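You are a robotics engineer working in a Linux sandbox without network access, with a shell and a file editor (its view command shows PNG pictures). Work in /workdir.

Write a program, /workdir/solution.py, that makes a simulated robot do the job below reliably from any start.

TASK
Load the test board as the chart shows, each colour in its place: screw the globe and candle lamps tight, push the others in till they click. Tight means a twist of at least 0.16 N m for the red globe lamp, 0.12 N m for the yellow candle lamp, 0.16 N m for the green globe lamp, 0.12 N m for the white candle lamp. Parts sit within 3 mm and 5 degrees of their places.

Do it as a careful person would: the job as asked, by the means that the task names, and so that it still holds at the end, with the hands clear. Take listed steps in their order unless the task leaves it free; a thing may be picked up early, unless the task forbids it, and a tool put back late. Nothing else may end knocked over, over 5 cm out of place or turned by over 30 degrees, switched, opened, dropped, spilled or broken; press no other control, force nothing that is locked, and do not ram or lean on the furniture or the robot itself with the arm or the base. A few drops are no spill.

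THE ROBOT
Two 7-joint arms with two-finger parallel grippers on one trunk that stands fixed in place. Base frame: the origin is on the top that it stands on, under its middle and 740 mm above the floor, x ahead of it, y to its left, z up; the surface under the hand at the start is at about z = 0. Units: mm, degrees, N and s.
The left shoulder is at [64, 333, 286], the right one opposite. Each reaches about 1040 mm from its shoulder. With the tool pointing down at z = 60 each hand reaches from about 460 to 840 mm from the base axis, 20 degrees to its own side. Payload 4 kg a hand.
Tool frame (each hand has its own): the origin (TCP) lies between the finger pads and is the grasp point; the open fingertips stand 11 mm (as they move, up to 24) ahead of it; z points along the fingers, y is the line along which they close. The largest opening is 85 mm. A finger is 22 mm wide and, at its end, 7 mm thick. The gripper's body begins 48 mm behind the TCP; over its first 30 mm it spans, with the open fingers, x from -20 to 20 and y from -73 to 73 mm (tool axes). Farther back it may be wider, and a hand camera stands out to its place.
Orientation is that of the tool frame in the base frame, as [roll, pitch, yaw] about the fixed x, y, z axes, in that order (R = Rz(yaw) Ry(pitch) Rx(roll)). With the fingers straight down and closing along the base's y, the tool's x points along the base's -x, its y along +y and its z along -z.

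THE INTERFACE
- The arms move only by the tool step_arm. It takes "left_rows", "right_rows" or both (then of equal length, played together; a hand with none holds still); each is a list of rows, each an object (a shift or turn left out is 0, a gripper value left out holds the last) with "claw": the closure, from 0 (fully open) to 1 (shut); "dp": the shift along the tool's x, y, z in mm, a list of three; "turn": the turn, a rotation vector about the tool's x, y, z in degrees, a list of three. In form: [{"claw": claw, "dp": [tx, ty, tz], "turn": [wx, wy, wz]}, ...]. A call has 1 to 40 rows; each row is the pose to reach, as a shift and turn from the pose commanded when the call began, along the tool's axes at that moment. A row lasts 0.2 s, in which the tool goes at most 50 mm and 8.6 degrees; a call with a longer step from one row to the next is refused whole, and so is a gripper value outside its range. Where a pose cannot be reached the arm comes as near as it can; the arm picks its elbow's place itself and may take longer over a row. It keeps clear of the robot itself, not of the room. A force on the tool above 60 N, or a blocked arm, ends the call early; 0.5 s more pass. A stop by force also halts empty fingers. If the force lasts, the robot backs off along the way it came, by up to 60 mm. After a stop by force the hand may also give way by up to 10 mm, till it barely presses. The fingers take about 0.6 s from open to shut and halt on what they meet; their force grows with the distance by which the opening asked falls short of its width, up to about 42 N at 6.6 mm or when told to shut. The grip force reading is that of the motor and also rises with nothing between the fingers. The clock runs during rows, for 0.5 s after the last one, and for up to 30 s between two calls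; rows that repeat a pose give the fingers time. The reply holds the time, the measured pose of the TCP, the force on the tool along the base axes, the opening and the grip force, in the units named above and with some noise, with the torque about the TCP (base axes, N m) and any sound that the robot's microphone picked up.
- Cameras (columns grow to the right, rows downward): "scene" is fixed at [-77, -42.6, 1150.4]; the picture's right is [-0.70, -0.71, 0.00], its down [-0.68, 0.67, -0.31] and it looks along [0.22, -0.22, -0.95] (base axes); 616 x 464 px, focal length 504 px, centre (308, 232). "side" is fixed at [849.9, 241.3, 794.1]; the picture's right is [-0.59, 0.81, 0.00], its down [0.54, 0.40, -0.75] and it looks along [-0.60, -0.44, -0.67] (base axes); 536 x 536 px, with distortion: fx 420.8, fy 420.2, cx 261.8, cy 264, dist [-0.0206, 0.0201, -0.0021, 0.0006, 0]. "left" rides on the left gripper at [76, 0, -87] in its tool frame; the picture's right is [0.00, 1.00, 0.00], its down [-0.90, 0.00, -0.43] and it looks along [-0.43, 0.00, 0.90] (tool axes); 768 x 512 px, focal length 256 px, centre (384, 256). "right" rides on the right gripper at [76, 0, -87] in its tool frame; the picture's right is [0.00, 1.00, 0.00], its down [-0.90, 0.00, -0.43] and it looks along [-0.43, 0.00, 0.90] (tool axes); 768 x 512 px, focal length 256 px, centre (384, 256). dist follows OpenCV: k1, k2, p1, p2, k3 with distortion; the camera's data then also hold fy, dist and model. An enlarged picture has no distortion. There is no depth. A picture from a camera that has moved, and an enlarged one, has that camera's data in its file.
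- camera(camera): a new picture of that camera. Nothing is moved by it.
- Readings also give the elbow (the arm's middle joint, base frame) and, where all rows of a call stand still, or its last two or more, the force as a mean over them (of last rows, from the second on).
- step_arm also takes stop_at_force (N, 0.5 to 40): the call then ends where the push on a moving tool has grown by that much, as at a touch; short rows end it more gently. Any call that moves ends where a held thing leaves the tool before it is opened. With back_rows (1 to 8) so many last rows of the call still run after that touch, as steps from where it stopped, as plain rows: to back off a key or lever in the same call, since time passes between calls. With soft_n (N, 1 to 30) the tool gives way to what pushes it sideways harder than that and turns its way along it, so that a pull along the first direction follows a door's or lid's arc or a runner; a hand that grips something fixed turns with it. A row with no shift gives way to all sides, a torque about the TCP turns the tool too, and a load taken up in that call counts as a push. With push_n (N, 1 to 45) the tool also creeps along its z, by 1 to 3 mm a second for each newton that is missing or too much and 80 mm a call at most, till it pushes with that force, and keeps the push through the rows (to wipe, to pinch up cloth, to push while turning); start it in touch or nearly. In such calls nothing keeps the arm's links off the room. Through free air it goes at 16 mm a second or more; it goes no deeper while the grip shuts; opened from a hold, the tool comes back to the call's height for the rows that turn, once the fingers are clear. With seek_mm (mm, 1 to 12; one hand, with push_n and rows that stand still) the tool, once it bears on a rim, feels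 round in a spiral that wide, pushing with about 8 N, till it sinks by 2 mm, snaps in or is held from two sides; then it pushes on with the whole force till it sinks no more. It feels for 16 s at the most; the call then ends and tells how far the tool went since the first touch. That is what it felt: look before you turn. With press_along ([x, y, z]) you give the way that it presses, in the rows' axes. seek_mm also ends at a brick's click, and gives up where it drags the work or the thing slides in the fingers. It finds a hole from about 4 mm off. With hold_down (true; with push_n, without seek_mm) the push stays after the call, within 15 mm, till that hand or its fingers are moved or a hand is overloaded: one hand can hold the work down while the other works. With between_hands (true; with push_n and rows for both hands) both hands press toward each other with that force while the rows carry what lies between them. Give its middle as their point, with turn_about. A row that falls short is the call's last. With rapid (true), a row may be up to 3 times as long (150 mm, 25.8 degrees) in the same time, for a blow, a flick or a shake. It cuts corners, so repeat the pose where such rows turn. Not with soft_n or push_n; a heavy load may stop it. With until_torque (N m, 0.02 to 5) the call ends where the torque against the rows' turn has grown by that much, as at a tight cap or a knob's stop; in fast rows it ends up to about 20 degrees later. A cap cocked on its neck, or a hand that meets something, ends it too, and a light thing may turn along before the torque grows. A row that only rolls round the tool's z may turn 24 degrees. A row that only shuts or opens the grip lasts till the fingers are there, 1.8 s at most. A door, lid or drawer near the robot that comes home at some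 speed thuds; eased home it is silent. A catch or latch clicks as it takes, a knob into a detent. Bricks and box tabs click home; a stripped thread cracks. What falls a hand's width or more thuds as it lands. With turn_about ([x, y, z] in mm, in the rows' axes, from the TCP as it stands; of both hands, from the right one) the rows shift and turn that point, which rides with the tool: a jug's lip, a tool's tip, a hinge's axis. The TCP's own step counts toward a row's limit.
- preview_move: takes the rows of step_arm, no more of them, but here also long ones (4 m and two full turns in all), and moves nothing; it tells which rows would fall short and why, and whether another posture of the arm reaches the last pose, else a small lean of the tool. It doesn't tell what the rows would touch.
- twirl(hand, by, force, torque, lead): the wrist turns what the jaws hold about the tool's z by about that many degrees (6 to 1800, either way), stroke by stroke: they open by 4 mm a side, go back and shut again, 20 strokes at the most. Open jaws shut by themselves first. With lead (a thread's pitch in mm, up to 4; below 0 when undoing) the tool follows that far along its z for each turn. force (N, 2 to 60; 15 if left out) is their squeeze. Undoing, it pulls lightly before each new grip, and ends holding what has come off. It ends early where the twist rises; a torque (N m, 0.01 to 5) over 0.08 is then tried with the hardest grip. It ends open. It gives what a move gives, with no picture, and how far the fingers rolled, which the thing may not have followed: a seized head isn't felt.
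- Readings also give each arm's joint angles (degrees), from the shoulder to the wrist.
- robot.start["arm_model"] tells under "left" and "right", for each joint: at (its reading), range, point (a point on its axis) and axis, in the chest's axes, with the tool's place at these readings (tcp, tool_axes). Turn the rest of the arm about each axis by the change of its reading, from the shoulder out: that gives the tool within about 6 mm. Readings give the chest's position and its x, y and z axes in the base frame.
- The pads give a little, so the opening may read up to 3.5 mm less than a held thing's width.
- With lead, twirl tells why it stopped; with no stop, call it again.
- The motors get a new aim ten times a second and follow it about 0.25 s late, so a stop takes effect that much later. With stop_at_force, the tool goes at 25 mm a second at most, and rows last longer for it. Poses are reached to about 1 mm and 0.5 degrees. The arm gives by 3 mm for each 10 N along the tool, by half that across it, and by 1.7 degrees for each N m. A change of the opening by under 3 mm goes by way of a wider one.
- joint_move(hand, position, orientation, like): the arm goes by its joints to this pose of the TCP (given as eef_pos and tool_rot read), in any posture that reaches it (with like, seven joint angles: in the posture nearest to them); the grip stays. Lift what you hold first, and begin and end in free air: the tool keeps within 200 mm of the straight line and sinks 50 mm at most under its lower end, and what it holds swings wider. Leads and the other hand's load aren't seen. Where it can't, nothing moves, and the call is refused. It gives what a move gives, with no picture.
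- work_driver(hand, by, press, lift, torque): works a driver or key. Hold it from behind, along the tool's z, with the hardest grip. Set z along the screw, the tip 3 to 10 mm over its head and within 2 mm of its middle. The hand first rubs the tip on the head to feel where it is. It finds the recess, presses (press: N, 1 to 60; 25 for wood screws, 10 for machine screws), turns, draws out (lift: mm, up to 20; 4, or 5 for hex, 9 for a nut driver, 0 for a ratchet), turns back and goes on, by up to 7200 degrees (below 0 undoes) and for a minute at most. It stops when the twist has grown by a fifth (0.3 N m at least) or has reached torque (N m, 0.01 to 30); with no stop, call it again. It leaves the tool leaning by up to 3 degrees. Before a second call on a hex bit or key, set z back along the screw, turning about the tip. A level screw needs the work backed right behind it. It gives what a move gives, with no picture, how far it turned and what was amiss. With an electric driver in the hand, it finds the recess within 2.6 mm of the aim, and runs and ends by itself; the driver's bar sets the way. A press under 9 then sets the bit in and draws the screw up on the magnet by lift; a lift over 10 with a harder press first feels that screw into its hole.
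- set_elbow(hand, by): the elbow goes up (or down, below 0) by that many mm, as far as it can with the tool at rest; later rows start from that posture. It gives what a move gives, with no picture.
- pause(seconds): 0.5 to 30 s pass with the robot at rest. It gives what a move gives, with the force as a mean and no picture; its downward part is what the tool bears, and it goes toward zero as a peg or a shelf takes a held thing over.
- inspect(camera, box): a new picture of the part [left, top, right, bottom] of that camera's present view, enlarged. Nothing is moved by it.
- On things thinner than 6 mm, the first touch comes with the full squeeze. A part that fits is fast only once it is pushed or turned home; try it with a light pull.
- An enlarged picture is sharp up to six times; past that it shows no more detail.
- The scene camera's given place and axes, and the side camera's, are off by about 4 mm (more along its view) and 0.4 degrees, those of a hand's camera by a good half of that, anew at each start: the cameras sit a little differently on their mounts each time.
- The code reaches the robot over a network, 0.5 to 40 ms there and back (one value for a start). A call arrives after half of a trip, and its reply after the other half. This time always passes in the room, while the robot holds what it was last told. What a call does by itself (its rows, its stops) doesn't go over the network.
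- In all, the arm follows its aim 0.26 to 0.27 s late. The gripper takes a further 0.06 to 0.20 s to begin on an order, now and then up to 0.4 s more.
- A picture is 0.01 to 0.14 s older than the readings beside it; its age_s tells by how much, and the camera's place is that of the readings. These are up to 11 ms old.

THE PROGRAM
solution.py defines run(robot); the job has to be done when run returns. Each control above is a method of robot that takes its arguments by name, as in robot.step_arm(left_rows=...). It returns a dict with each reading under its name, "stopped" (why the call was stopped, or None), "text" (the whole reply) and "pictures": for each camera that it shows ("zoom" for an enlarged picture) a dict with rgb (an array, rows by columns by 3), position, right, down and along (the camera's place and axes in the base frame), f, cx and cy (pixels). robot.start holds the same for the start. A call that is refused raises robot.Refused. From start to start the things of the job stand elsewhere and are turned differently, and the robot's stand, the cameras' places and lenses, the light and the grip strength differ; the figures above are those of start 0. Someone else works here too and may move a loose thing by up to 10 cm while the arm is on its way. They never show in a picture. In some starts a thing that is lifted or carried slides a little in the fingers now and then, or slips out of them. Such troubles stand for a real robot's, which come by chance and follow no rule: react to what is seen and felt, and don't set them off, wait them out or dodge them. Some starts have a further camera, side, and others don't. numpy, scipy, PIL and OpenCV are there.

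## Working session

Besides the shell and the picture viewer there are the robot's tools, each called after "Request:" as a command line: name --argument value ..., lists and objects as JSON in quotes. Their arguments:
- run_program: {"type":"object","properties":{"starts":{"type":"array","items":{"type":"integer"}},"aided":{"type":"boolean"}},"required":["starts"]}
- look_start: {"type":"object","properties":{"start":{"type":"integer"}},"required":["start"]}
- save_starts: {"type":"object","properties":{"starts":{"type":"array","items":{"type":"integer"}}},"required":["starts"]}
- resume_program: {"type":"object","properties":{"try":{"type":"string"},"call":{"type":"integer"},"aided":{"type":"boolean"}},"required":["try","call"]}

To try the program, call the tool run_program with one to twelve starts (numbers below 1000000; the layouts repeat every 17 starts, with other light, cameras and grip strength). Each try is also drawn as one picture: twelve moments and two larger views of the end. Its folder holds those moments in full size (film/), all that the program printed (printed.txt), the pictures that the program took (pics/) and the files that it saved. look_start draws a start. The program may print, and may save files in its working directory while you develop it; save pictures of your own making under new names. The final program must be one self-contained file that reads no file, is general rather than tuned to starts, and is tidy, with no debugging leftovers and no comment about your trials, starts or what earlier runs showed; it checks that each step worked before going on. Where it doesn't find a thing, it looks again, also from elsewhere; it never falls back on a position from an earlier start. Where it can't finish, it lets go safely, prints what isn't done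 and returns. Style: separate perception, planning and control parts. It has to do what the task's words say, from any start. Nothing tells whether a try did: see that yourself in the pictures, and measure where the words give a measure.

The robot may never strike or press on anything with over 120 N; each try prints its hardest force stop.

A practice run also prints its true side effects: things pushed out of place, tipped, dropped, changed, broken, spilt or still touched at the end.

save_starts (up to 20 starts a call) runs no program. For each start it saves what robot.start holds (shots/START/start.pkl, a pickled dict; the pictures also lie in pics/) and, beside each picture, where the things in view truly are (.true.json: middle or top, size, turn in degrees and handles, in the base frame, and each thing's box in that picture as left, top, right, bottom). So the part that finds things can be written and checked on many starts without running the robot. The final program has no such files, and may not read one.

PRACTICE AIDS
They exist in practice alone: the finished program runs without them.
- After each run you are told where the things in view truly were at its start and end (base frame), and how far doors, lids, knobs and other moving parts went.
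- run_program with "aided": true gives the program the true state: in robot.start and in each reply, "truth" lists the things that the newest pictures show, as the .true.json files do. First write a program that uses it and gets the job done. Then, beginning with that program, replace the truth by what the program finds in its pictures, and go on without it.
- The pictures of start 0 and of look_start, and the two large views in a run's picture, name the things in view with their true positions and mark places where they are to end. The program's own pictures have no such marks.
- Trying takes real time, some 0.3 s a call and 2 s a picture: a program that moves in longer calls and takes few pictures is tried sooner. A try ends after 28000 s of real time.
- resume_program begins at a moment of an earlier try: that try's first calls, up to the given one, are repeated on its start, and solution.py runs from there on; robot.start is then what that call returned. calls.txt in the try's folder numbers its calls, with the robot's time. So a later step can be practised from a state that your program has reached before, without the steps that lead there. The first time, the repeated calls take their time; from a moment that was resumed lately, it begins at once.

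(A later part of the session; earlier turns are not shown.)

```bash
cd /workdir && cat src/20_view.py src/22_search.py
```

```text
# ======================================================================================
# Perception: pictures
# ======================================================================================

# Each pixel gets one of these labels. Hues: (from, to, least saturation), with the bench's mat at MAT_HUE.
MAT_HUE, MAT_VALUE = 160.0, 0.5
HUES = {"red": (-12, 15, 0.4), "orange": (16, 39, 0.3), "yellow": (39, 66, 0.35), "green": (90, 146, 0.3),
        "mat": (146, 173, 0.25), "teal": (173, 203, 0.3), "blue": (205, 245, 0.18), "purple": (252, 305, 0.2),
        "pink": (312, 348, 0.13)}
LABEL = {name: i for i, name in enumerate(("hidden", "grey", "white", "black", *HUES, "known"))}


def weights(default=0.0, **by_label):
    """A table of values by label. Hidden pixels count nothing."""
    return np.array([0.0] + [by_label.get(name, default) for name in list(LABEL)[1:]], np.float32)


def to_hsv(rgb):
    return cv2.cvtColor(rgb.astype(np.float32), cv2.COLOR_RGB2HSV)


def camera_pose(picture):
    return pose(picture["position"], np.transpose([picture[k] for k in ("right", "down", "along")]))


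@dataclass(eq=False)
class Optics:
    """What has been learnt about a camera: how it sits on its mount, and its colours."""
    mount: np.ndarray       # its given pose on the tool, or in the room
    correction: np.ndarray = field(default_factory=lambda: np.eye(4))
    gains: np.ndarray = field(default_factory=lambda: np.full(3, 1 / 255, np.float32))
    hue_shift: float = 0.0

    def balance(self, pictures):
        """Sets the gains so that pale things on the mat are neutral and the mat has its usual hue and brightness."""
        rgb = np.vstack([picture[::4, ::4] for picture in pictures]) / 255
        hue, saturation, value = np.moveaxis(to_hsv(rgb), -1, 0)
        mat = (np.abs(hue - MAT_HUE) < 22) & (saturation > 0.35) & (value > 0.2)
        if mat.mean() < 0.01:
            return
        level = np.median(value[mat])
        pale = (saturation < 0.25) & (value > level) & (value < 0.97) & (ndimage.uniform_filter(1.0 * mat, 15) > 0.45)
        white = np.median(rgb[pale] / rgb[pale][:, 1:2], axis=0) if pale.sum() > 30 else np.ones(3)
        self.gains = (MAT_VALUE / level / white / 255).astype(np.float32)
        self.hue_shift = MAT_HUE - np.median(to_hsv(rgb / white)[mat][:, 0])

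    def labels(self, rgb):
        hue, saturation, value = np.moveaxis(to_hsv(cv2.GaussianBlur(rgb * self.gains, (0, 0), 0.7)), -1, 0)
        hue = hue + self.hue_shift * (np.abs(hue - MAT_HUE) < 50)
        hue = np.where(hue > 348, hue - 360, hue)
        labels = np.full(hue.shape, LABEL["grey"], np.uint8)
        for name, (low, high, least) in HUES.items():
            labels[(hue >= low) & (hue < high) & (saturation > least)] = LABEL[name]
        mat = (labels == LABEL["mat"]).astype(np.float32)
        light = (cv2.blur(value * mat, (151, 151)) + 0.02 * MAT_VALUE) / (cv2.blur(mat, (151, 151)) + 0.02)
        labels[(labels == LABEL["grey"]) & (value > 1.33 * light)] = LABEL["white"]
        labels[(value < 0.58 * light) & (value * saturation < 0.065)] = LABEL["black"]
        return labels


class View:
    """A picture with its camera's pose. Fingers and arms in front of the scene are labelled as hidden."""

    def __init__(self, picture, optics, arms=(), tool=np.eye(4), opening=None):
        self.rgb, self.optics, self.tool = picture["rgb"], optics, tool
        self.focal, self.centre = picture["f"], np.array([picture["cx"], picture["cy"]]) - 0.5
        self.size = np.array(self.rgb.shape[1::-1])
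        shapes = [solid.corners() for solid in arms]
        for bounds, outline in () if opening is None else hand_parts(opening):
            shapes.append(place(tool, [(x, *p) for x in bounds for p in outline]))
        self.covered = self.stencil(shapes, grow=0.012 * self.focal)
        self.marked = None      # the labels without what the fixtures account for

    @property
    def pose(self):
        return self.tool @ self.optics.mount @ self.optics.correction

    @property
    def eye(self):
        return self.pose[:3, 3]

    def labels(self):
        return self.optics.labels(self.rgb) * ~self.covered

    def forget_labels(self):
        self.marked = None
        vars(self).pop("labels", None)

    def project(self, points):
        local = place(inverse(self.pose), points)
        return self.centre + self.focal * local[..., :2] / np.maximum(local[..., 2:], 1e-3)

    def pixel_size(self, point):
        """How many mm one pixel spans at a point."""
        return max((point - self.eye) @ self.pose[:3, 2], 1.0) / self.focal

    def stencil(self, shapes, grow=0.0):
        """The pixels that convex shapes, each given by its corners, would cover."""
        mask = np.zeros(self.rgb.shape[:2], np.uint8)
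        for corners in shapes:
            corners = corners[place(inverse(self.pose), corners)[:, 2] > 5]
            if len(corners) > 2:
                hull = cv2.convexHull(np.round(np.clip(self.project(corners), -2e4, 2e4)).astype(np.int32))
                cv2.fillConvexPoly(mask, hull, 1)
                if grow:
                    cv2.polylines(mask, [hull], True, 1, int(2 * grow) + 1)
        return mask > 0

    def lookup(self, pixels, image=None):
        """The labels (or the values of another image) at pixels; 0 outside the picture."""
        image = self.labels if image is None else image
        u, v = np.moveaxis(np.floor(np.clip(pixels, -9, 9999) + 0.5).astype(np.int32), -1, 0)
        inside = (u >= 0) & (v >= 0) & (u < self.size[0]) & (v < self.size[1])
        return image[v * inside, u * inside] * inside

    def tones(self, pixels):
        """Colours at rows of pixels, as brightness and two chroma values that shadows change little."""
        rgb = cv2.remap(self.rgb, pixels.astype(np.float32), None, cv2.INTER_LINEAR) * self.optics.gains
        total = rgb.sum(-1, keepdims=True) + 0.25
        chroma = rgb @ np.array([(1.3, -1.3, 0), (-1.0, -1.0, 2.0)]).T / total
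        return np.concatenate([0.8 * np.sqrt(total), chroma], -1)


# ======================================================================================
# Perception: finding things
# ======================================================================================

class Pattern:
    """Points on and around a thing, each with a table of how well the labels suit it."""

    def __init__(self, groups):
        self.points = np.vstack([points for points, _, _ in groups])
        self.tables = np.vstack([np.tile(table * share / len(points), (len(points), 1)) for points, table, share in groups])
        self.tables /= sum(share for _, _, share in groups)

    def score(self, views, poses, images=None):
        """How well the views agree with the thing in each pose: about 1 if well, 0 or less if not."""
        scores, rows = [], np.arange(len(self.points))
        for some in np.array_split(np.asarray(poses), len(poses) * len(rows) // 200000 + 1):
            points, total, count = place(some, self.points), 0.0, 0.3
            for view, image in zip(views, images or [None] * len(views)):
                labels = view.lookup(view.project(points), image)
                total, count = total + self.tables[rows, labels], count + (labels > 0)
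            scores.append((total / count).sum(-1))
        return np.concatenate(scores)


def climb(score, start, spread, pivot=(0, 0, 0), rounds=6):
    """Random search for the best pose near a start. The spread is (x, y, z, turns about them). Returns (score, pose)."""
    random, best = np.random.default_rng(0), start
    for scale in 0.7 ** np.arange(rounds):
        steps = random.normal(size=(120, 6)) * spread * scale
        steps = np.vstack([steps, -steps])
        centre = place(best, pivot)
        scores = score(nudged(best, steps, centre))
        best = nudged(best, steps[np.argsort(scores)[-15:]].mean(0, keepdims=True), centre)[0]
    return score(best[None])[0], best


def nudged(T, steps, centre):
    """A pose shifted and turned about a centre by each of some steps."""
    turns = Rotation.from_rotvec(steps[:, 3:], degrees=True).as_matrix()
    poses = np.tile(T, (len(steps), 1, 1))
    poses[:, :3, :3] = turns @ T[:3, :3]
    poses[:, :3, 3] = turns @ (T[:3, 3] - centre) + centre + steps[:, :3]
    return poses


def distinct(points, scores, apart, count):
    """Indices of the best-scoring points that lie apart from each other."""
    scores, picked = np.array(scores, float), []
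    while len(picked) < count and scores.max(initial=-np.inf) > -np.inf:
        picked.append(scores.argmax())
        scores[norm(points - points[picked[-1]]) < apart] = -np.inf
    return picked


def rectangle(half, z, step=25.0, centre=(0, 0)):
    """Points round a level rectangle."""
    xs, ys = (spaced(-h, h, step) for h in half)
    rim = np.vstack([grid(xs, ys[[0, -1]]), grid(xs[[0, -1]], ys[1:-1])]) + centre
    return np.column_stack([rim, np.full(len(rim), z)])


def socket_rim(number, inset=0.0, count=32):
    """Points round the top edge of a socket in the board's frame, with the outward direction at each."""
    kind, x, y = SOCKETS[number]
    if kind.lead:
        around = np.radians(np.arange(count) * 360 / count)
        outward = rim = np.column_stack([np.cos(around), np.sin(around)])
    else:
        outward = np.repeat([(1, 0), (0, 1), (-1, 0), (0, -1)], count // 4, axis=0)
        rim = outward + outward[:, ::-1] * np.tile(np.linspace(-0.75, 0.75, count // 4), 4)[:, None]
    points = rim * np.subtract(kind.socket_half, inset) + (x, y)
    return np.column_stack([points, np.full(count, kind.socket_top)]), np.column_stack([outward, np.zeros(count)])


PALE = weights(-0.5, grey=1, white=1, black=0.5, mat=-1)
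MAT = weights(0, grey=-0.5, white=-0.5, mat=1)
WHITE, NOT_WHITE = weights(-0.3, white=1, mat=-1), weights(0, grey=1, black=1, white=-1, mat=-1)
SOCKET_TOPS = [(np.vstack([socket_rim(i, 3, 8)[0] for i in range(len(SOCKETS))]), WHITE, 1)]
BOARD = Pattern(SOCKET_TOPS + [(rectangle(np.subtract(BOARD_HALF, 6), BOARD_TOP, 40), NOT_WHITE, 0.7),
                               (grid([0], np.arange(-160, 161, 40), [BOARD_TOP]), NOT_WHITE, 0.3),
                               (rectangle(np.add(BOARD_HALF, 12), 10, 40), MAT, 1)])
CHART = Pattern([(place(SHEET, rectangle((141, 203), 0, 40, (156, 0))), weights(-0.5, white=1, grey=0.3, mat=-1), 1),
                 (place(SHEET, np.array([(x, y, 0) for x, y in CHART_CELLS])), weights(1, white=0, grey=0, mat=-1), 1),
                 (place(SHEET, grid([-10], np.arange(-200, 201, 40), [5])), MAT, 0.5),
                 (place(SHEET, grid(np.arange(15, 100, 20), (-220, 220), [0])), MAT, 0.5)])
CRATE = Pattern([(rectangle(np.subtract(CRATE_HALF, 8), CRATE_TOP), weights(-1, red=1), 1),
                 (rectangle(np.subtract(CRATE_HALF, 20), 5, 40), weights(-1, red=1), 0.5),
                 (rectangle(np.add(CRATE_HALF, 14), CRATE_TOP), weights(0.6, red=-1), 0.5)])
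CARRIER = Pattern([(rectangle(np.subtract(CARRIER_HALF, 6), CARRIER_TOP), PALE, 1),
                   (rectangle(np.add(CARRIER_HALF, 7), CARRIER_TOP / 2), MAT, 1),
                   (np.array([(x, y, 10) for x, y, _ in CARRIER_HOLDERS]), weights(0, black=1), 0.2)])


def find_upright(pattern, views, xs, ys, yaws, least, count=1):
    """The poses of things that stand flat on the bench, searched on a grid of places and headings."""
    centres = grid(xs, ys, [0])
    poses = np.tile([turn(UP * yaw) for yaw in yaws], (len(centres), 1, 1))
    poses[:, :3, 3] = np.repeat(centres, len(yaws), axis=0)
    seeds = poses[distinct(poses[:, :3, 3], pattern.score(views, poses), 60, count + 3)]
    fits = [climb(lambda some: pattern.score(views, some), T, (10, 10, 0, 0, 0, 5)) for T in seeds]
    best = distinct(np.array([T[:3, 3] for _, T in fits]), [score for score, _ in fits], 120, count)
    return [fits[i][1] for i in best if fits[i][0] > least]


def find_fixtures(world, views):
    """Looks for the board, the chart and the crate where they are not yet known."""
    if world.board is None:
        world.board = next(iter(find_upright(BOARD, views, range(180, 440, 20), range(-500, 501, 20),
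                                             range(-30, 31, 10), 0.35)), None)
    if world.board is None:
        return
    y = int(world.board[1, 3])
    if world.chart is None:
        world.chart = next(iter(find_upright(CHART, views, range(480, 680, 20), range(y - 500, y + 500, 20),
                                             range(-30, 31, 10), 0.35)), None)
    if world.crate is None:
        world.crate = next(iter(find_upright(CRATE, views, range(400, 700, 30), range(y - 600, y + 600, 30),
                                             range(-90, 90, 22), 0.35)), None)


def find_carriers(world, views):
    y = int(world.board[1, 3])
    ys = [v for v in range(y - 560, y + 561, 25) if abs(v - y) > BOARD_HALF[1]]
    found = find_upright(CARRIER, views, range(120, 500, 25), ys, range(-90, 90, 20), 0.4, count=2)
    both_ways = [np.array([T, T @ turn(UP * 180)]) for T in found]
    world.carriers = [poses[CARRIER.score(views, poses).argmax()] for poses in both_ways]


def read_chart(world, views):
    """Gives each lamp the socket at whose place the chart draws its colour. Returns whether all are clear."""
    patch = grid((-4, 0, 4), (-4, 0, 4), [0])
    sheet = (world.chart @ SHEET)[None]
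    facing = [view for view in views if angle_between(view.eye - sheet[0, :3, 3], sheet[0, :3, 2]) < 72]
    for kind in KINDS if facing else ():
        lamps = [lamp for lamp in world.lamps if lamp.kind is kind]
        orders = list(itertools.permutations(i for i, socket in enumerate(SOCKETS) if socket[0] is kind))
        scores = [Pattern([(patch + (*CHART_CELLS[i], 0), weights(0, **{lamp.colour: 1}), 1)
                           for lamp, i in zip(lamps, order)]).score(facing, sheet)[0] for order in orders]
        if np.ptp(scores) > 0.2:
            for lamp, number in zip(lamps, orders[np.argmax(scores)]):
                lamp.socket = number
    return all(lamp.socket is not None for lamp in world.lamps)


NEUTRALS = {"white": dict(white=1, grey=0.6, black=-0.2), "black": dict(white=-0.3, grey=0.5, black=1),
            "metal": dict(white=0.5, grey=0.5, black=0.5, mat=-0.6), "mirror": dict(white=0.4, grey=0.4, black=0.4, mat=-0.1)}


@functools.lru_cache(maxsize=None)
def suits(finish, colour):
    """How well each label suits a piece of a lamp. Glossy lamps blend their colour with that of the mat."""
    if finish == "own" and colour in HUES:
        low, high = sorted((HUES[colour][0], MAT_HUE))
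        table = {name: 0.3 for name, hues in HUES.items() if low < hues[0] < high and colour != "pink"}
        table.update({"white": 0.1, "grey": 0, "known": -0.5, colour: 1})
    else:
        table = {colour: 0.1, "known": -0.1, **NEUTRALS[colour if finish == "own" else finish]}
    return weights(-0.2, **{"mat": -1, **table, **({TWIN[colour]: -0.6} if finish == "own" else {})})


def mark_known(view, world):
    """The labels of a view, with those that the bench's fixtures account for changed to known or hidden."""
    labels = view.labels.copy()
    neutral = np.isin(labels, [LABEL[name] for name in ("grey", "white", "black")])

    def covers(T, solids, grow=4.0):
        corners = [place(T, solid.corners()) for solid in solids] if T is not None else []
        return view.stencil(corners, min(grow / view.pixel_size(corners[0][0]), 20)) if corners else False

    rays = grid(*map(np.arange, labels.shape))[:, ::-1] - view.centre
    rays = np.column_stack([rays, np.full(len(rays), view.focal)]) @ view.pose[:3, :3].T
    x, y = (view.eye[:2] + rays[:, :2] * view.eye[2] / np.maximum(-rays[:, 2:], 1e-6)).T.reshape(2, *labels.shape)
    known = (x < BENCH_X[0] + 8) | (x > BENCH_X[1] - 8) | (np.abs(y - world.board[1, 3]) > BENCH_HALF_WIDTH - 8)
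    known |= covers(world.board, BOARD_SOLIDS) & (labels != LABEL["white"])
    for carrier in world.carriers:
        known |= covers(carrier, CARRIER_SOLIDS) & (labels == LABEL["grey"])
    labels[neutral & (known | covers(world.board, SOCKET_SOLIDS, 2.0))] = LABEL["known"]
    hidden = covers(world.crate, CRATE_SOLIDS, 8.0) & (neutral | (labels == LABEL["red"]))
    hidden |= covers(np.eye(4), POST_SOLIDS + world.columns) & (neutral | (labels == LABEL["blue"]))
    hidden |= covers(world.chart, CHART_SOLIDS) & (labels != LABEL["mat"])
    return labels * ~hidden
```

```bash
cd /workdir && cat src/24_fit.py src/26_lamps.py src/28_measure.py
```

```text
# ======================================================================================
# Perception: measuring by edges
# ======================================================================================

MOUNT_SHIFT, MOUNT_TURN = 2.0, 0.3      # about how far a camera sits off its given pose
DOUBTFUL, LIKELY, SURE, CERTAIN = 0.22, 0.4, 0.65, 0.95     # merits of a lamp's pose
POOR_FIT = 0.16                                 # share of an outline that lies on edges
ABSENT = -0.3                                   # how well a view suits a lamp that is not there
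CLEAR_PLUG = 4.5                                # by how much the best turn of a plug outdoes the others


@dataclass(eq=False)
class Edges:
    """Points of a model's outline in one view, and where along their normals the picture has its edges."""
    view: View
    points: np.ndarray
    normals: np.ndarray
    found: np.ndarray       # pixels
    strength: np.ndarray    # 0 where no edge was found, up to 1
    pixel_size: float

    def misses(self, T):
        """How far the outline of the model in a pose lies from the edges, in mm."""
        return ((self.view.project(place(T, self.points)) - self.found) * self.normals).sum(-1) * self.pixel_size

    def agreement(self, T):
        """For each point, from 0 to 1: whether the outline of the model in a pose lies on an edge."""
        return self.strength * np.exp(-(self.misses(T) / (0.5 + 0.5 * self.pixel_size)) ** 2)

    def residuals(self, T):
        misses = self.misses(T) / (0.2 + 0.35 * self.pixel_size)
        return 0.4 * self.strength * misses / (1 + 0.25 * misses ** 2) ** 0.25


def find_edges(view, T, points, normals, reach, rate):
    """Searches across an outline, up to a reach in mm. rate(step in tone, label inside, label outside) is 0 to 1."""
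    pixel_size = view.pixel_size(place(T, points.mean(0)))
    pace = float(np.clip(0.15 / pixel_size, 0.5, 1.5))
    half = int(max(reach / pixel_size, 1.5) / pace) + 4
    offsets = np.arange(-half, half + 1) * pace
    pixels = view.project(place(T, points))
    lines = pixels[:, None] + offsets[:, None] * normals[:, None]
    aside = normals[:, None, ::-1] * (1, -1) * pace * 1.5
    tones = sum(view.tones(lines + k * aside) for k in (-1, 0, 1)) / 3
    steps = -4.0 * ndimage.gaussian_filter1d(tones, 1.6, axis=1, order=1, mode="nearest")
    size = norm(steps)
    peaks = (size >= np.roll(size, 1, 1)) & (size > np.roll(size, -1, 1)) & (np.abs(offsets) <= (half - 3) * pace)
    apart = max(2.0, 4 * pace) * normals[:, None]
    ratings = peaks * rate(steps, view.lookup(lines - apart), view.lookup(lines + apart))
    best = (ratings * np.exp(-0.7 * (offsets / offsets[-4]) ** 2)).argmax(1).clip(1, 2 * half - 1)
    rows = np.arange(len(points))
    before, at, after = (size[rows, best + k] for k in (-1, 0, 1))
    shift = offsets[best] + pace * np.clip(0.5 * (before - after) / np.minimum(before - 2 * at + after, -1e-9), -1, 1)
    return Edges(view, points, normals, pixels + shift[:, None] * normals, ratings[rows, best], pixel_size)


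def in_sight(view, points, obstacles, margin=2.0):
    """Whether points lie in the picture with nothing in front of them."""
    pixels = view.project(points)
    around = pixels[:, None] + (3 + margin / view.pixel_size(points.mean(0))) * grid((-1, 1), (-1, 1))
    seen = (view.lookup(around) > 0).all(1)
    if seen.any():
        seen[seen] = ~obstacles.hides(view.eye, points[seen] + 2.5 * unit(view.eye - points[seen]))
    return seen


def socket_edges(view, board, obstacles, reach):
    """The far edges and the sides of the sockets' tops; in steep views their near edges too."""
    points, outward = (np.vstack(parts) for parts in zip(*map(socket_rim, range(len(SOCKETS)))))
    placed = place(board, points)
    sight = unit(placed - view.eye)
    seen = in_sight(view, placed, obstacles) & (sight[:, 2] < -0.6)
    if seen.sum() < 40:
        return None
    points, outward, placed = points[seen], outward[seen] @ board[:3, :3].T, placed[seen]
    along = unit(view.project(placed + np.cross(UP, outward)) - view.project(placed))
    normals = along[:, ::-1] * (1, -1)
    normals *= np.sign((normals * (view.project(placed + outward) - view.project(placed))).sum(1, keepdims=True))
    edges = find_edges(view, board, points, normals, reach,
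                       lambda step, inside, outside: np.tanh(np.maximum(step[..., 0] - 0.02, 0) / 0.12))
    wall = np.maximum(-(sight[seen] * outward).sum(1), 0) * 20 / edges.pixel_size
    edges.strength *= np.where((wall > 0.5) & (wall < 6), 0.2, 1.0)
    return edges


def calibrate(world, views):
    """Fits the board's pose, and how each camera sits on its mount, to the edges of the sockets."""
    cameras = list({view.optics: None for view in views})
    start, obstacles = world.board, Obstacles(world.solids(board=False))
    tops = Pattern(SOCKET_TOPS)

    def apply(values):
        for optics, v in zip(cameras, values[3:].reshape(-1, 6)):
            optics.correction = pose(v[:3] * MOUNT_SHIFT) @ turn(v[3:] * MOUNT_TURN)
        return start @ flat_pose(*values[:3])

    values = np.r_[np.zeros(3), np.ravel([np.r_[c.correction[:3, 3] / MOUNT_SHIFT, turn_vector(c.correction) / MOUNT_TURN]
                                          for c in cameras])]
    boards = [climb(lambda some: tops.score([view], some), start, (4, 4, 0, 0, 0, 0.3), rounds=5)[1] for view in views]
    for reach in (3.0, 2.0, 1.2, 1.0):
        edges = [e for view, board in zip(views, boards) if (e := socket_edges(view, board, obstacles, reach))]

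        def residuals(v):
            board = apply(v)
            return np.concatenate([v[:3] / 50, v[3:]] + [e.residuals(board) for e in edges])

        values = least_squares(residuals, values, max_nfev=10).x
        boards = [apply(values)] * len(views)
    world.board = boards[0]
    return edges


def lamp_edges(view, lamp, T, obstacles, reach):
    """The edges along the outline of a lamp and between its pieces of different finish."""
    hulls = []
    for piece in lamp.kind.pieces:
        pixels = view.project(place(T, piece.corners))
        order = cv2.convexHull(pixels.astype(np.float32), returnPoints=False)[:, 0]
        order = np.append(order, order[0])
        sides = np.diff(pixels[order], axis=0)
        hulls.append((piece, order, pixels[order], norm(sides), unit(sides)[:, ::-1] * (1, -1)))
    pixel_size, eye_height = view.pixel_size(place(T, lamp.kind.heart)), place(inverse(T), view.eye)[2]
    found = []
    for piece, order, pixels, lengths, normals in hulls:
        ends = np.r_[0, np.cumsum(lengths)]
        along = np.arange(0, ends[-1], max(1.5 / pixel_size, 2.0))
        points = np.column_stack([np.interp(along, ends, c) for c in piece.corners[order].T])
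        outward = normals[np.searchsorted(ends, along, "right") - 1]
        beyond = view.project(place(T, points)) + outward * 0.4 / pixel_size
        shown = np.ones(len(points), bool)
        for other, _, rim, _, rim_normals in hulls:
            low, high = other.corners[:, 2].min(), other.corners[:, 2].max()
            in_front = eye_height > low if low > piece.corners[0, 2] else eye_height < high
            if other is not piece and (in_front or other.finish == piece.finish):
                shown &= (beyond @ rim_normals.T - (rim[:-1] * rim_normals).sum(1)).max(1) > 0
        table = suits(piece.finish, lamp.colour)
        found.append((points[shown], outward[shown], np.tile(table, (shown.sum(), 1))))
    points, normals, tables = (np.vstack(parts) for parts in zip(*found))
    seen = in_sight(view, place(T, points), obstacles, 0.5)
    if seen.sum() < 12:
        return None
    rows, tables = np.arange(seen.sum())[:, None], tables[seen]

    def rate(step, inside, outside):
        plausible = np.clip(0.6 + 0.55 * tables[rows, inside], 0, 1) * np.where(tables[rows, outside] == 1, 0.45, 1)
        return np.tanh(np.maximum(norm(step) - 0.025, 0) / 0.1) * plausible * (outside > 0) * (inside > 0)

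    return find_edges(view, T, points[seen], normals[seen], reach, rate)


def fit_lamp(lamp, views, start, obstacles, spread, reaches=(6, 4, 2.5, 1.5, 1), axes=np.eye(3)):
    """Fits a lamp's outline to its edges. The spread tells how far the start may be off, along and about
    some axes, at the lamp's heart. Returns (share of the outline that lies on an edge, pose)."""
    centre, values, edges = place(start, lamp.kind.heart), np.zeros(6), []

    def moved(v):
        return pose(axes @ (v * spread)[:3]) @ turn(axes @ (v * spread)[3:], centre) @ start

    for reach in reaches:
        edges = [e for view in views if (e := lamp_edges(view, lamp, moved(values), obstacles, reach))]
        if not edges:
            return 0.0, start

        def residuals(v):
            T = moved(v)
            return np.concatenate([v] + [e.residuals(T) for e in edges])

        values = least_squares(residuals, values, max_nfev=6).x
    T = moved(values)
    return np.concatenate([e.agreement(T) for e in edges]).mean(), T


def visible_labels(lamp, T, view, obstacles):
    """(finish, label) at points on the side of a lamp that faces a camera; none if half of it is out of sight."""
    points, normals, finishes = lamp.kind.surface
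    points = place(T, points)
    facing = (normals @ T[:3, :3].T * unit(view.eye - points)).sum(1) > 0.35
    seen = facing & in_sight(view, points, obstacles, 0.5)
    return list(zip(finishes[seen], view.lookup(view.project(points[seen])))) if seen.sum() > 0.5 * facing.sum() else []


def colour_lead(lamp, T, views, obstacles):
    """How much better views suit a lamp's own colour than its twin's: from about -1.5 to 1.5."""
    lead = suits("own", lamp.colour) - suits("own", TWIN[lamp.colour])
    votes = [lead[label] for view in views for finish, label in visible_labels(lamp, T, view, obstacles) if finish == "own"]
    return sum(votes) / (len(votes) + 5)


def obstacles_around(world, lamp):
    return Obstacles(world.solids(without=[lamp]) + world.columns)


class LampSearch:
    """Finds the pose of a lamp in some views: coarsely by their labels, then finely by their edges."""

    def __init__(self, world, lamp, views):
        self.world, self.lamp, self.kind, self.images = world, lamp, lamp.kind, {}
        others = [place(other.pose, piece.corners) for other in world.lamps
                  if other is not lamp and other.pose is not None for piece in other.kind.pieces]
        for view in views:
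            if view.marked is None:
                view.marked = mark_known(view, world)
            self.images[view] = view.marked * ((view.marked == LABEL["mat"]) | ~view.stencil(others, 2.0))
        self.obstacles = obstacles_around(world, lamp)
        self.tables = np.array([suits(finish, lamp.colour) for finish in self.kind.surface[2]])

    def best_views(self, point, count=6):
        views = [view for view, image in self.images.items() if view.lookup(view.project(point[None]), image)[0]]
        return sorted(views, key=lambda view: view.pixel_size(point))[:count]

    def match(self, poses, views):
        """The lamp's area in the pictures, weighted by how well the labels suit it."""
        points, normals, _ = self.kind.surface
        points, total, count = place(poses, points), 0.0, 1.0
        for view in views:
            labels = view.lookup(view.project(points), self.images[view])
            towards = np.einsum("nij,ni->nj", poses[:, :3, :3], unit(view.eye - points[:, 0]))
            total += 4 * (self.tables[np.arange(len(normals)), labels] * np.maximum(towards @ normals.T, 0)).mean(1)
            count += (labels > 0).mean(1)
        return total / count - 0.05 * np.maximum(-points[..., 2].min(1), 0)

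    def seeds(self, centre, reach):
        """Points at which several views show the lamp's colour."""
        if centre is None:
            xs, ys = spaced(*BENCH_X, 7), self.world.board[1, 3] + spaced(-BENCH_HALF_WIDTH, BENCH_HALF_WIDTH, 7)
        else:
            xs, ys = (c + spaced(-reach, reach, 5) for c in centre[:2])
        cells = grid(xs, ys, np.arange(9, 90, 13))
        table = np.maximum(suits("own", self.lamp.colour), -0.4)
        labels = np.array([view.lookup(view.project(cells), image) for view, image in self.images.items()])
        votes = table[labels].sum(0) / ((labels > 0).sum(0) + 1.5)
        cells, votes = cells[votes > 0.12], votes[votes > 0.12]
        return cells[distinct(cells, votes, 15, 6 if self.lamp.colour in HUES else 30)]

    def guesses(self, seeds):
        """A few likely standing poses and a few likely other ones, with the lamp's heart near a seed."""
        rolls = (0, 90) if self.kind is TUBE else (0,)
        turns = np.array([turn(UP * yaw) @ turn(Y_AXIS * tilt) @ turn(UP * roll)
                          for tilt in (0, 35, 60, 80, 100, 125) for yaw in range(0, 360, 24) for roll in rolls])
        poses = np.tile(turns, (len(seeds), 1, 1, 1))
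        poses[..., :3, 3] = seeds[:, None] - turns[:, :3, :3] @ self.kind.heart
        poses[:, turns[:, 2, 2] > 0.99, 2, 3] = 2.0
        poses[..., 2, 3] -= np.minimum(place(poses, self.kind.surface[0])[..., 2].min(-1), 0)
        scores = np.concatenate([self.match(some, self.best_views(seed) or self.images) for seed, some in zip(seeds, poses)])
        poses = poses.reshape(-1, 4, 4)
        ends, standing = np.hstack([poses[:, :3, 3], place(poses, UP * self.kind.length)]), poses[:, 2, 2] > 0.99
        guesses = [poses[group][i] for group, count in ((standing, 3), (~standing, 5))
                   for i in distinct(ends[group], scores[group], 0.5 * self.kind.length, count)]
        known = [T for T in (self.lamp.pose, raised(self.world.seat(self.lamp), 3)) if T is not None]
        return [T for T in known if norm(seeds - place(T, self.kind.heart)).min() < 25] + guesses

    def refine(self, guess):
        """Returns (merit, pose) for the best pose near a guess. The merit of a true pose is about 1."""
        views, leans = self.best_views(place(guess, self.kind.heart)), guess[2, 2] < 0.99
        if len(views) < 2:
            return 0.0, guess
        T = climb(lambda poses: self.match(poses, views), guess, (4, 4, 3, 10 * leans, 10 * leans, 12),
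                  self.kind.heart, rounds=4)[1]
        fit, T = fit_lamp(self.lamp, views, T, self.obstacles, (5, 5, 5, 15 * leans, 15 * leans, 15))
        points = place(T, self.kind.surface[0])
        gap = min(self.obstacles.distance(points).min(), points[:, 2].min())
        gap *= norm(T[:3, 3] - self.world.seat(self.lamp)[:3, 3]) > 12
        unlikely = 0.03 * max(-4 - gap, gap - 5, 0) + 0.06 * leans + 0.3 / len(views)
        unlikely += np.clip(0.1 - colour_lead(self.lamp, T, views, self.obstacles), 0, 0.8)
        return fit + 0.7 * self.match(T[None], views)[0] - unlikely, straightened(T, self.kind.heart)

    def find(self, centre=None, reach=130.0):
        """Returns (merit, pose) for the best pose anywhere on the bench, or near a point."""
        best, seeds = (0.0, None), self.seeds(centre, reach)
        for guess in self.guesses(seeds) if len(seeds) else ():
            best = max(best, self.refine(guess), key=first)
            if best[0] > CERTAIN:
                break
        return best


def well_seen(view, points):
    """Whether a view shows points clearly, from near enough and from above."""
    around = view.project(points)[:, None] + 15 / view.pixel_size(points.mean(0)) * grid((-1, 1), (-1, 1))
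    steep = angle_between(view.eye - points, UP) < 58
    return (view.lookup(around) > 0).all(1) & steep & (place(inverse(view.pose), points)[:, 2] < 600)


def presence(world, lamp, view):
    """How well a view shows a lamp where it is thought to be: about 1 if it is there, below 0 if not,
    and 0 if that place is out of sight."""
    labels = visible_labels(lamp, lamp.pose, view, obstacles_around(world, lamp))
    return np.mean([suits(finish, lamp.colour)[label] for finish, label in labels] or [0.0])


def measure_lamp(world, lamp, views):
    """Refines the pose of a lamp on the bench from close views. Returns (quality of the fit, pose).
    The quality is no better than what the newest view shows."""
    obstacles, leans = obstacles_around(world, lamp), 12.0 * (not stands(lamp.pose))
    roll = 0.0 if lamp.kind.lead else 1.0 if lamp.kind.plug_top else 15.0
    quality, T = fit_lamp(lamp, views, lamp.pose, obstacles, (4, 4, 3, leans, leans, roll), axes=lamp.pose[:3, :3])
    newest = lamp_edges(views[-1], lamp, T, obstacles, 1.0)
    return min(quality, 1.5 * newest.agreement(T).mean()) if newest else quality, straightened(T, lamp.kind.heart)


def plug_points(lamp):
    points = lamp.kind.surface[0]
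    return place(lamp.pose, points[(points[:, 2] > 3) & (points[:, 2] < lamp.kind.plug_top)][:12])


def find_plug(lamp, T, views, obstacles):
    """Turns a round lamp about its axis until its plug fits the views. Returns (how clear that is, pose)."""
    def score(S):
        edges = [e for view in views if (e := lamp_edges(view, lamp, S, obstacles, 0.8))]
        return sum((e.agreement(S) - 0.3)[e.points[:, 2] < lamp.kind.plug_top].sum() for e in edges)

    yaws = np.arange(0, 180, 7.5)
    scores = ndimage.gaussian_filter1d([score(T @ turn(UP * yaw)) for yaw in yaws], 0.7, mode="wrap")
    best = yaws[scores.argmax()]
    T = fit_lamp(lamp, views, T @ turn(UP * best), obstacles, (0.3, 0.3, 0.3, 0, 0, 10), (1, 0.8, 0.8), T[:3, :3])[1]
    return scores.max() - scores[np.abs(wrap(yaws - best, 180)) > 25].max(), T


def measure_held(world, lamp, view, held):
    """Refines the pose of a held lamp in the tool's frame. Returns (quality of the fit, pose).
    The lamp is taken to have slid or swung between the pads only if the view clearly says so."""
    obstacles, T, axes = Obstacles(world.solids(without=[lamp])), view.tool @ held, view.tool[:3, :3]
    best = fit_lamp(lamp, [view], T, obstacles, (0.5, 0.3, 0.5, 0.5, 0.7, 0.7), (1.5, 1, 1), axes)
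    ways = [-UP] + [axes[:, 2]] * bool(axes[2, 2] > -0.95)
    starts = [pose(way * slide) @ T for way in ways for slide in (-3, 3, 6, 9, 13)]
    starts += [turn(axes[:, 1] * angle, view.tool[:3, 3]) @ T for angle in (-14, -9, -4, 4, 9, 14)]
    for start in starts:
        quality, S = fit_lamp(lamp, [view], start, obstacles, (0.7, 0.3, 1.0, 0.5, 1.5, 0.7), (2, 1), axes)
        best = max(best, (0.85 * quality - 0.02, S), key=first)
    return best[0], inverse(view.tool) @ best[1]


def stands_there(world, lamp, view):
    """Whether a view shows a lamp in its socket upright and as deep as it is thought to be."""
    quality, T = fit_lamp(lamp, [view], lamp.pose, obstacles_around(world, lamp), (0.5, 0.5, 6, 1.5, 1.5, 3))
    return quality > POOR_FIT and norm(T[:3, 3] - lamp.pose[:3, 3]) < 4.5 and angle_between(T[:3, 2], UP) < 4
```

```bash
cd /workdir && cat src/40_head.py src/41_arm.py src/42_route.py src/44_looks.py
```

```text
# ======================================================================================
# Planning
# ======================================================================================

ROW_SHIFT, ROW_TURN = 45.0, 8.0     # the most that the tool moves in one row
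SURVEY_HEIGHT = 340.0
PARKING_RADIUS, PARKING_HEIGHT = 250.0, 460.0     # of an idle hand, from its arm's foot
LOOK_HEIGHTS = (160.0, 240.0, SURVEY_HEIGHT)
LEANS = (0, *(sign * a for a in (12, 24, 36, 45, 54, 63, 76, 90, 110) for sign in (1, -1)))     # of the tool on a lamp
LIFT, HOVER = 20.0, 40.0            # how far a lamp is above its first and its last place when it is carried
EASY, AWKWARD = 2.0, 6.5            # costs of a transfer
RELEASE_GAP = 12.0                  # by which the jaws open to let go


class ArmModel:
    """The kinematics of one arm. It predicts the postures that the arm takes along a path."""

    def __init__(self, start, side):
        model = start["arm_model"][side]
        chest = pose(start["chest position"], np.transpose(start["chest axes"]))
        self.zero, self.limits = np.array(model["at"]), np.array(model["range"])
        self.points = place(chest, model["point"])
        self.axes = unit(np.array(model["axis"]) @ chest[:3, :3].T)
        self.tool = chest @ pose(model["tcp"], np.transpose(model["tool_axes"]))
        self.foot = self.points[0] * (1, 1, 0)
        self.shoulder = self.foot + UP * self.points[1, 2]
        self.upper, self.fore, self.last = norm(np.diff([*self.points[1::2], self.tool[:3, 3]], axis=0))
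        self.column = cylinder(48, (0, self.shoulder[2]), *self.foot[:2])
        self.own_space = cylinder(100, (self.shoulder[2] - 60, 700), *self.foot[:2])     # where its upper arm is

    def forward(self, joints):
        """The tool's pose, and a point on each joint's axis with its direction."""
        turns = Rotation.from_rotvec(self.axes * np.radians(joints - self.zero)[:, None]).as_matrix()
        points, axes, R, shift = np.empty((7, 3)), np.empty((7, 3)), np.eye(3), np.zeros(3)
        for i in range(7):
            points[i], axes[i] = R @ self.points[i] + shift, R @ self.axes[i]
            R = R @ turns[i]
            shift = points[i] - R @ self.points[i]
        return pose(shift, R) @ self.tool, points, axes

    def follow(self, joints, path):
        """Joint angles at the end of a path and (shoulder, elbow, wrist) along it, or None if it fails."""
        joints, bones = np.array(joints, float), []
        low, high = self.limits.T + np.array([[2.0], [-2.0]])
        low, high = np.minimum(low, joints), np.maximum(high, joints)
        tool, points, axes = self.forward(joints)
        for goal in path:
            before = joints
            for attempt in range(5):
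                error = np.r_[(goal[:3, 3] - tool[:3, 3]) / 1000,
                              cv2.Rodrigues(goal[:3, :3] @ tool[:3, :3].T)[0].ravel()]
                if norm(error[:3]) < 0.001 and norm(error[3:]) < 0.005:
                    break
                free = np.ones(7)
                free[[0, 2, 4]] = ((joints > low) & (joints < high))[[0, 2, 4]] | (attempt == 0)
                J = np.r_[np.cross(axes, tool[:3, 3] - points).T / 1000, axes.T] * free
                step = np.degrees(J.T @ np.linalg.solve(J @ J.T + 1e-6 * np.eye(6), error))
                joints = joints + step
                joints[[0, 2, 4]] = np.clip(joints, low, high)[[0, 2, 4]]
                tool, points, axes = self.forward(joints)
            else:
                return None
            if (joints < low).any() or (joints > high).any() or np.abs(joints - before).max() > 45:
                return None
            bones.append(points[1::2])
        return joints, np.array(bones)

    def strain(self, tools):
        """How near tool poses take the arm to its limits with the elbow up: 0 is easy, from 1 on it fails."""
        along = tools[..., :3, 2]
        reach = tools[..., :3, 3] - self.last * along - self.shoulder
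        length, line = norm(reach), unit(reach)
        part = (self.upper ** 2 - self.fore ** 2 + length ** 2) / (2 * length)
        height = np.sqrt(np.maximum(self.upper ** 2 - part ** 2, 0))
        elbow = line * part[..., None] + unit(UP - line * line[..., 2:]) * height[..., None]
        bend = angle_between(reach - elbow, along)
        return np.max([(290 - length) / 38, (length - 670) / 55, (bend - 95) / 20, (22 - bend) / 30,
                       (np.abs(self.roll(tools)) - 110) / 62, 0 * length], axis=0)

    def roll(self, tools):
        """The tool's roll from the easiest one, in which its camera faces away from the arm's foot."""
        along, camera = tools[..., :3, 2], tools[..., :3, 0]
        level = camera - (along - UP) * (camera[..., 2] / (along[..., 2] - 1))[..., None]
        return wrap(heading(tools[..., :3, 3] - self.last * along - self.foot) - heading(level))

    def upright(self, position, roll=0.0):
        """The tool pose at a position with the fingers straight down."""
        return pose(position) @ turn(UP * (heading(position - self.foot) - roll)) @ turn(X_AXIS * 180)

    def posture(self, tool):
        """Joint angles with the elbow up for an easy tool pose."""
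        ahead = np.array([0, 10, 0, 90, 0, 80, 0.0])
        return self.follow(ahead, sweep(self.forward(ahead)[0], tool, pivot=self.foot))[0]

    def viewpoints(self):
        """Easy tool poses above the bench from which to look."""
        places = [self.foot + place(turn(UP * bearing), (radius, 0, height)) for bearing in range(-100, 101, 10)
                  for radius in range(260, 680, 45) for height in LOOK_HEIGHTS]
        tools = np.array([self.upright(position, roll) for position in places for roll in range(-120, 121, 30)])
        return tools[(self.strain(tools) < 0.5) & (tools[:, 0, 3] > 60)]

    def elbow_drop(self, joints):
        """How far the elbow is swung from its highest place, in degrees."""
        shoulder, elbow, wrist = self.forward(joints)[1][1::2]
        line = unit(wrist - shoulder)
        return angle_between(np.cross(line, elbow - shoulder), np.cross(line, UP))

    def solids(self, joints):
        """The arm above its column, with the hand."""
        tool, points, _ = self.forward(joints)
        chain = [*points[1::2], place(tool, (0, 0, -95))]
        return ([rod(a, b, r) for a, b, r in zip(chain, chain[1:], (58, 52, 46))]
                + [box((-22, 22), (-75, 75), (-100, 24)).moved(tool), box((0, 96), (-47, 47), (-180, -76)).moved(tool)])


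def sweep(a, b, extra_turns=0, pivot=None, shift=ROW_SHIFT, angle=ROW_TURN):
    """Tool poses from a (left out) to b: straight, or on an arc round a pivot."""
    lean = swing(a[:3, 2], b[:3, 2])
    twist = turn_vector(inverse(turn(lean) @ a) @ b)[2] + 360 * extra_turns
    if pivot is None:
        def position(s):
            return a[:3, 3] + s * (b[:3, 3] - a[:3, 3])
    else:
        p, q = a[:3, 3] - pivot, b[:3, 3] - pivot

        def position(s):
            radius, height, bearing = np.dot((1 - s, s), [(norm(v[:2]), v[2], heading(v)) for v in (p, q)])
            return pivot + place(turn(UP * bearing), (radius, 0, height))
    speed = 8 * norm(np.diff([position(s) for s in np.linspace(0, 1, 9)], axis=0)).max()
    count = int(np.ceil(max(speed / shift, np.hypot(norm(lean), twist) / angle, 1)))
    return [pose(position(s), (turn(lean * s) @ a @ turn(UP * twist * s))[:3, :3])
            for s in np.arange(1, count + 1) / count]


@dataclass(eq=False)
class ArmState:
    tool: np.ndarray
    joints: np.ndarray
    opening: float


class Router:
    """Finds paths that an arm can follow clear of the things, of the robot's post and of the other arm."""

    def __init__(self, world, model, other_arm, without=(), socket=None):
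        self.model = model
        shared = world.solids(without, socket) + world.surroundings() + list(other_arm)
        self.for_links = Obstacles(shared + [column for column in world.columns if column is not model.column])
        self.for_hand = Obstacles(shared + world.columns + [model.own_space])

    def with_solids(self, solids):
        router = copy.copy(self)
        router.for_hand = Obstacles(self.for_hand.solids + solids)
        return router

    def clearance(self, tools, opening, load=None, limit=15.0):
        """The least distance from any obstacle of the hand, with the points of its load, at these poses."""
        points = hand_points(round(opening))
        if load is not None:
            points = np.vstack([points, load])
        return self.for_hand.distance(place(np.asarray(tools), points), limit).min()

    def follow(self, joints, path):
        """The joint angles at the end of a path, or None if the arm can't follow it with its links clear."""
        result = self.model.follow(joints, path)
        if result is None:
            return None
        joints, bones = result
        shares = np.linspace(0, 1, 9)[:, None, None, None]
        links = bones[:, :2] + shares * (bones[:, 1:] - bones[:, :2])
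        return joints if self.for_links.distance(links, 75.0).min() > 70 else None

    def route(self, state, goal, load=None):
        """A path that goes up or down to some level, crosses there and goes on to a goal: (poses, last joint angles)
        or None. Between two high poses it may cross directly."""
        start = state.tool
        low, high = sorted((start[2, 3], goal[2, 3]))
        high = min(high, SURVEY_HEIGHT)
        levels = [high + rise for rise in (0, 25, 50, 80, 120, 170, 230, 300) if high + rise < 450]
        levels += list(spaced(low, high, 70)[-2::-1]) if high > low + 50 else []
        corners = [(start, goal)] * int(low > LOOK_HEIGHTS[0] - 10)
        corners += [(raised(start, z - start[2, 3]), raised(goal, z - goal[2, 3])) for z in levels]
        for margin, (a, b) in itertools.product((12.0, 5.0), corners):
            if self.clearance([a, b], state.opening, load) < margin:
                continue
            for turns, pivot in itertools.product(self.turn_choices(a, b), (None, self.model.foot)):
                crossing = sweep(a, b, turns, pivot)
                if self.model.strain(np.array(crossing)).max() > 1.3:
                    continue
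                if self.clearance(sweep(a, b, turns, pivot, 20, 12), state.opening, load) < margin:
                    continue
                path = sweep(start, a) + [a] if abs(a[2, 3] - start[2, 3]) > 1 else []
                path += crossing + ([b] + sweep(b, goal) if abs(b[2, 3] - goal[2, 3]) > 1 else [])
                joints = self.follow(state.joints, path)
                if joints is not None:
                    return path, joints
        return None

    @staticmethod
    def turn_choices(a, b):
        """The short way round, then the long way round."""
        twist = turn_vector(inverse(turn(swing(a[:3, 2], b[:3, 2])) @ a) @ b)[2]
        return 0, -1 if twist > 0 else 1

    def first_reachable(self, state, goals, count=12):
        """The path to the first of some goals that is clear and has a route, or None."""
        clear = (goal for goal in goals if self.clearance([goal], state.opening, limit=25.0) > 20)
        routes = (self.route(state, goal) for goal in itertools.islice(clear, count))
        return next((route[0] for route in routes if route), None)

    def effort(self, state, tools):
        """About how many seconds it takes to get to each of some tool poses."""
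        shift = tools[:, :3, 3] - state.tool[:3, 3]
        roll = np.abs(self.model.roll(tools) - self.model.roll(state.tool))
        return np.maximum(norm(shift[:, :2]) / 200, roll / 40) + np.abs(shift[:, 2]) / 200


@functools.lru_cache(maxsize=None)
def free_field():
    """For each pixel of a hand camera, how many pixels away the picture's rim or the open fingers are."""
    picture = dict(f=HAND_FOCAL, cx=HAND_PICTURE[0] / 2, cy=HAND_PICTURE[1] / 2, rgb=np.zeros((*HAND_PICTURE[::-1], 3)))
    free = ~View(picture, Optics(HAND_CAMERA), opening=FULL_OPENING).covered
    return ndimage.distance_transform_edt(np.pad(free[1:-1, 1:-1], 1))


def foresee(tools, points):
    """For each tool pose and each point: the room around it in the hand camera's picture (mm), and its depth."""
    cameras = tools @ HAND_CAMERA
    local = (points - cameras[:, None, :3, 3]) @ cameras[:, :3, :3]
    depth = np.maximum(local[..., 2], 1.0)
    pixels = np.clip(HAND_FOCAL * local[..., :2] / depth[..., None] + HAND_PICTURE / 2, 0, HAND_PICTURE - 1).astype(int)
    return free_field()[pixels[..., 1], pixels[..., 0]] * depth / HAND_FOCAL, depth


def zoom_frame(tool, points, margin):
    """The part of a hand camera's picture that shows some points with a margin: [left, top, right, bottom]."""
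    local = place(inverse(tool @ HAND_CAMERA), points)
    scale = HAND_FOCAL / np.maximum(local[:, 2:], 20.0)
    pixels = local[:, :2] * scale + HAND_PICTURE / 2
    low, high = (pixels - margin * scale).min(0), (pixels + margin * scale).max(0)
    size = np.round(HAND_PICTURE * np.clip(((high - low) / HAND_PICTURE).max(), 1 / 6, 1))
    corner = np.round(np.clip((low + high - size) / 2, 0, HAND_PICTURE - size))
    return [int(value) for value in (*corner, *(corner + size))]


def plan_overview(router, state, cells, need, visited):
    """A path to the viewpoint that best shows the cells still in need of a look, or None."""
    tools = router.model.viewpoints
    tools = tools[tools[:, 2, 3] == SURVEY_HEIGHT]
    room, depth = foresee(tools, cells)
    steep = angle_between((tools @ HAND_CAMERA)[:, None, :3, 3] - cells, UP) < 55
    gain = ((room > 25) & (depth < 560) & steep) @ need
    for tool in visited:
        gain *= np.clip(norm(tools[:, :3, 3] - tool[:3, 3]) / 150, 0.2, 1)
    order = np.argsort(-gain / (6 + router.effort(state, tools)))
    return router.first_reachable(state, tools[order[gain[order] > 0.06 * len(cells)]])


def plan_look(router, state, points, slant, earlier, blockers, details):
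    """A path to a viewpoint that shows some points from close by at about a slant from above, or None. Some details
    should not be hidden. Slanted looks come from other sides than the earlier views; steep ones have the camera
    turned otherwise."""
    tools, centre = router.model.viewpoints, points.mean(0)
    cameras = tools @ HAND_CAMERA
    sight = cameras[:, :3, 3] - centre
    cost = 0.25 * router.effort(state, tools) + norm(sight) / 160 + ((angle_between(sight, UP) - slant) / 12) ** 2
    for view in earlier:
        if slant > 30:
            cost += 2.5 * np.cos(np.radians(heading(sight) - heading(view.eye - centre))) ** 2
        else:
            cost += 4 * np.maximum(cameras[:, :3, 0] @ view.pose[:3, 0], 0)
    cost[foresee(tools, points)[0].min(1) < 20] = np.inf
    best = [i for i in np.argsort(cost)[:300] if cost[i] < np.inf]
    if not best:
        return None
    hidden = blockers.hides(cameras[best, None, :3, 3], details).mean(1)
    return router.first_reachable(state, tools[best][np.argsort(cost[best] + 7 * hidden)])


def plan_parking(world, model):
    """The state in which an idle arm is least in the way: drawn up, and turned outward as far as there is room."""
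    room = Obstacles(world.surroundings())
    for bearing in np.sign(model.foot[1]) * np.arange(60, -11, -10) * (world.board is not None):
        tool = model.upright(model.foot + place(turn(UP * bearing), (PARKING_RADIUS, 0, PARKING_HEIGHT)))
        if room.distance(place(tool, hand_points(round(FULL_OPENING)))).min() > 25:
            break
    return ArmState(tool, model.posture(tool), FULL_OPENING)
```

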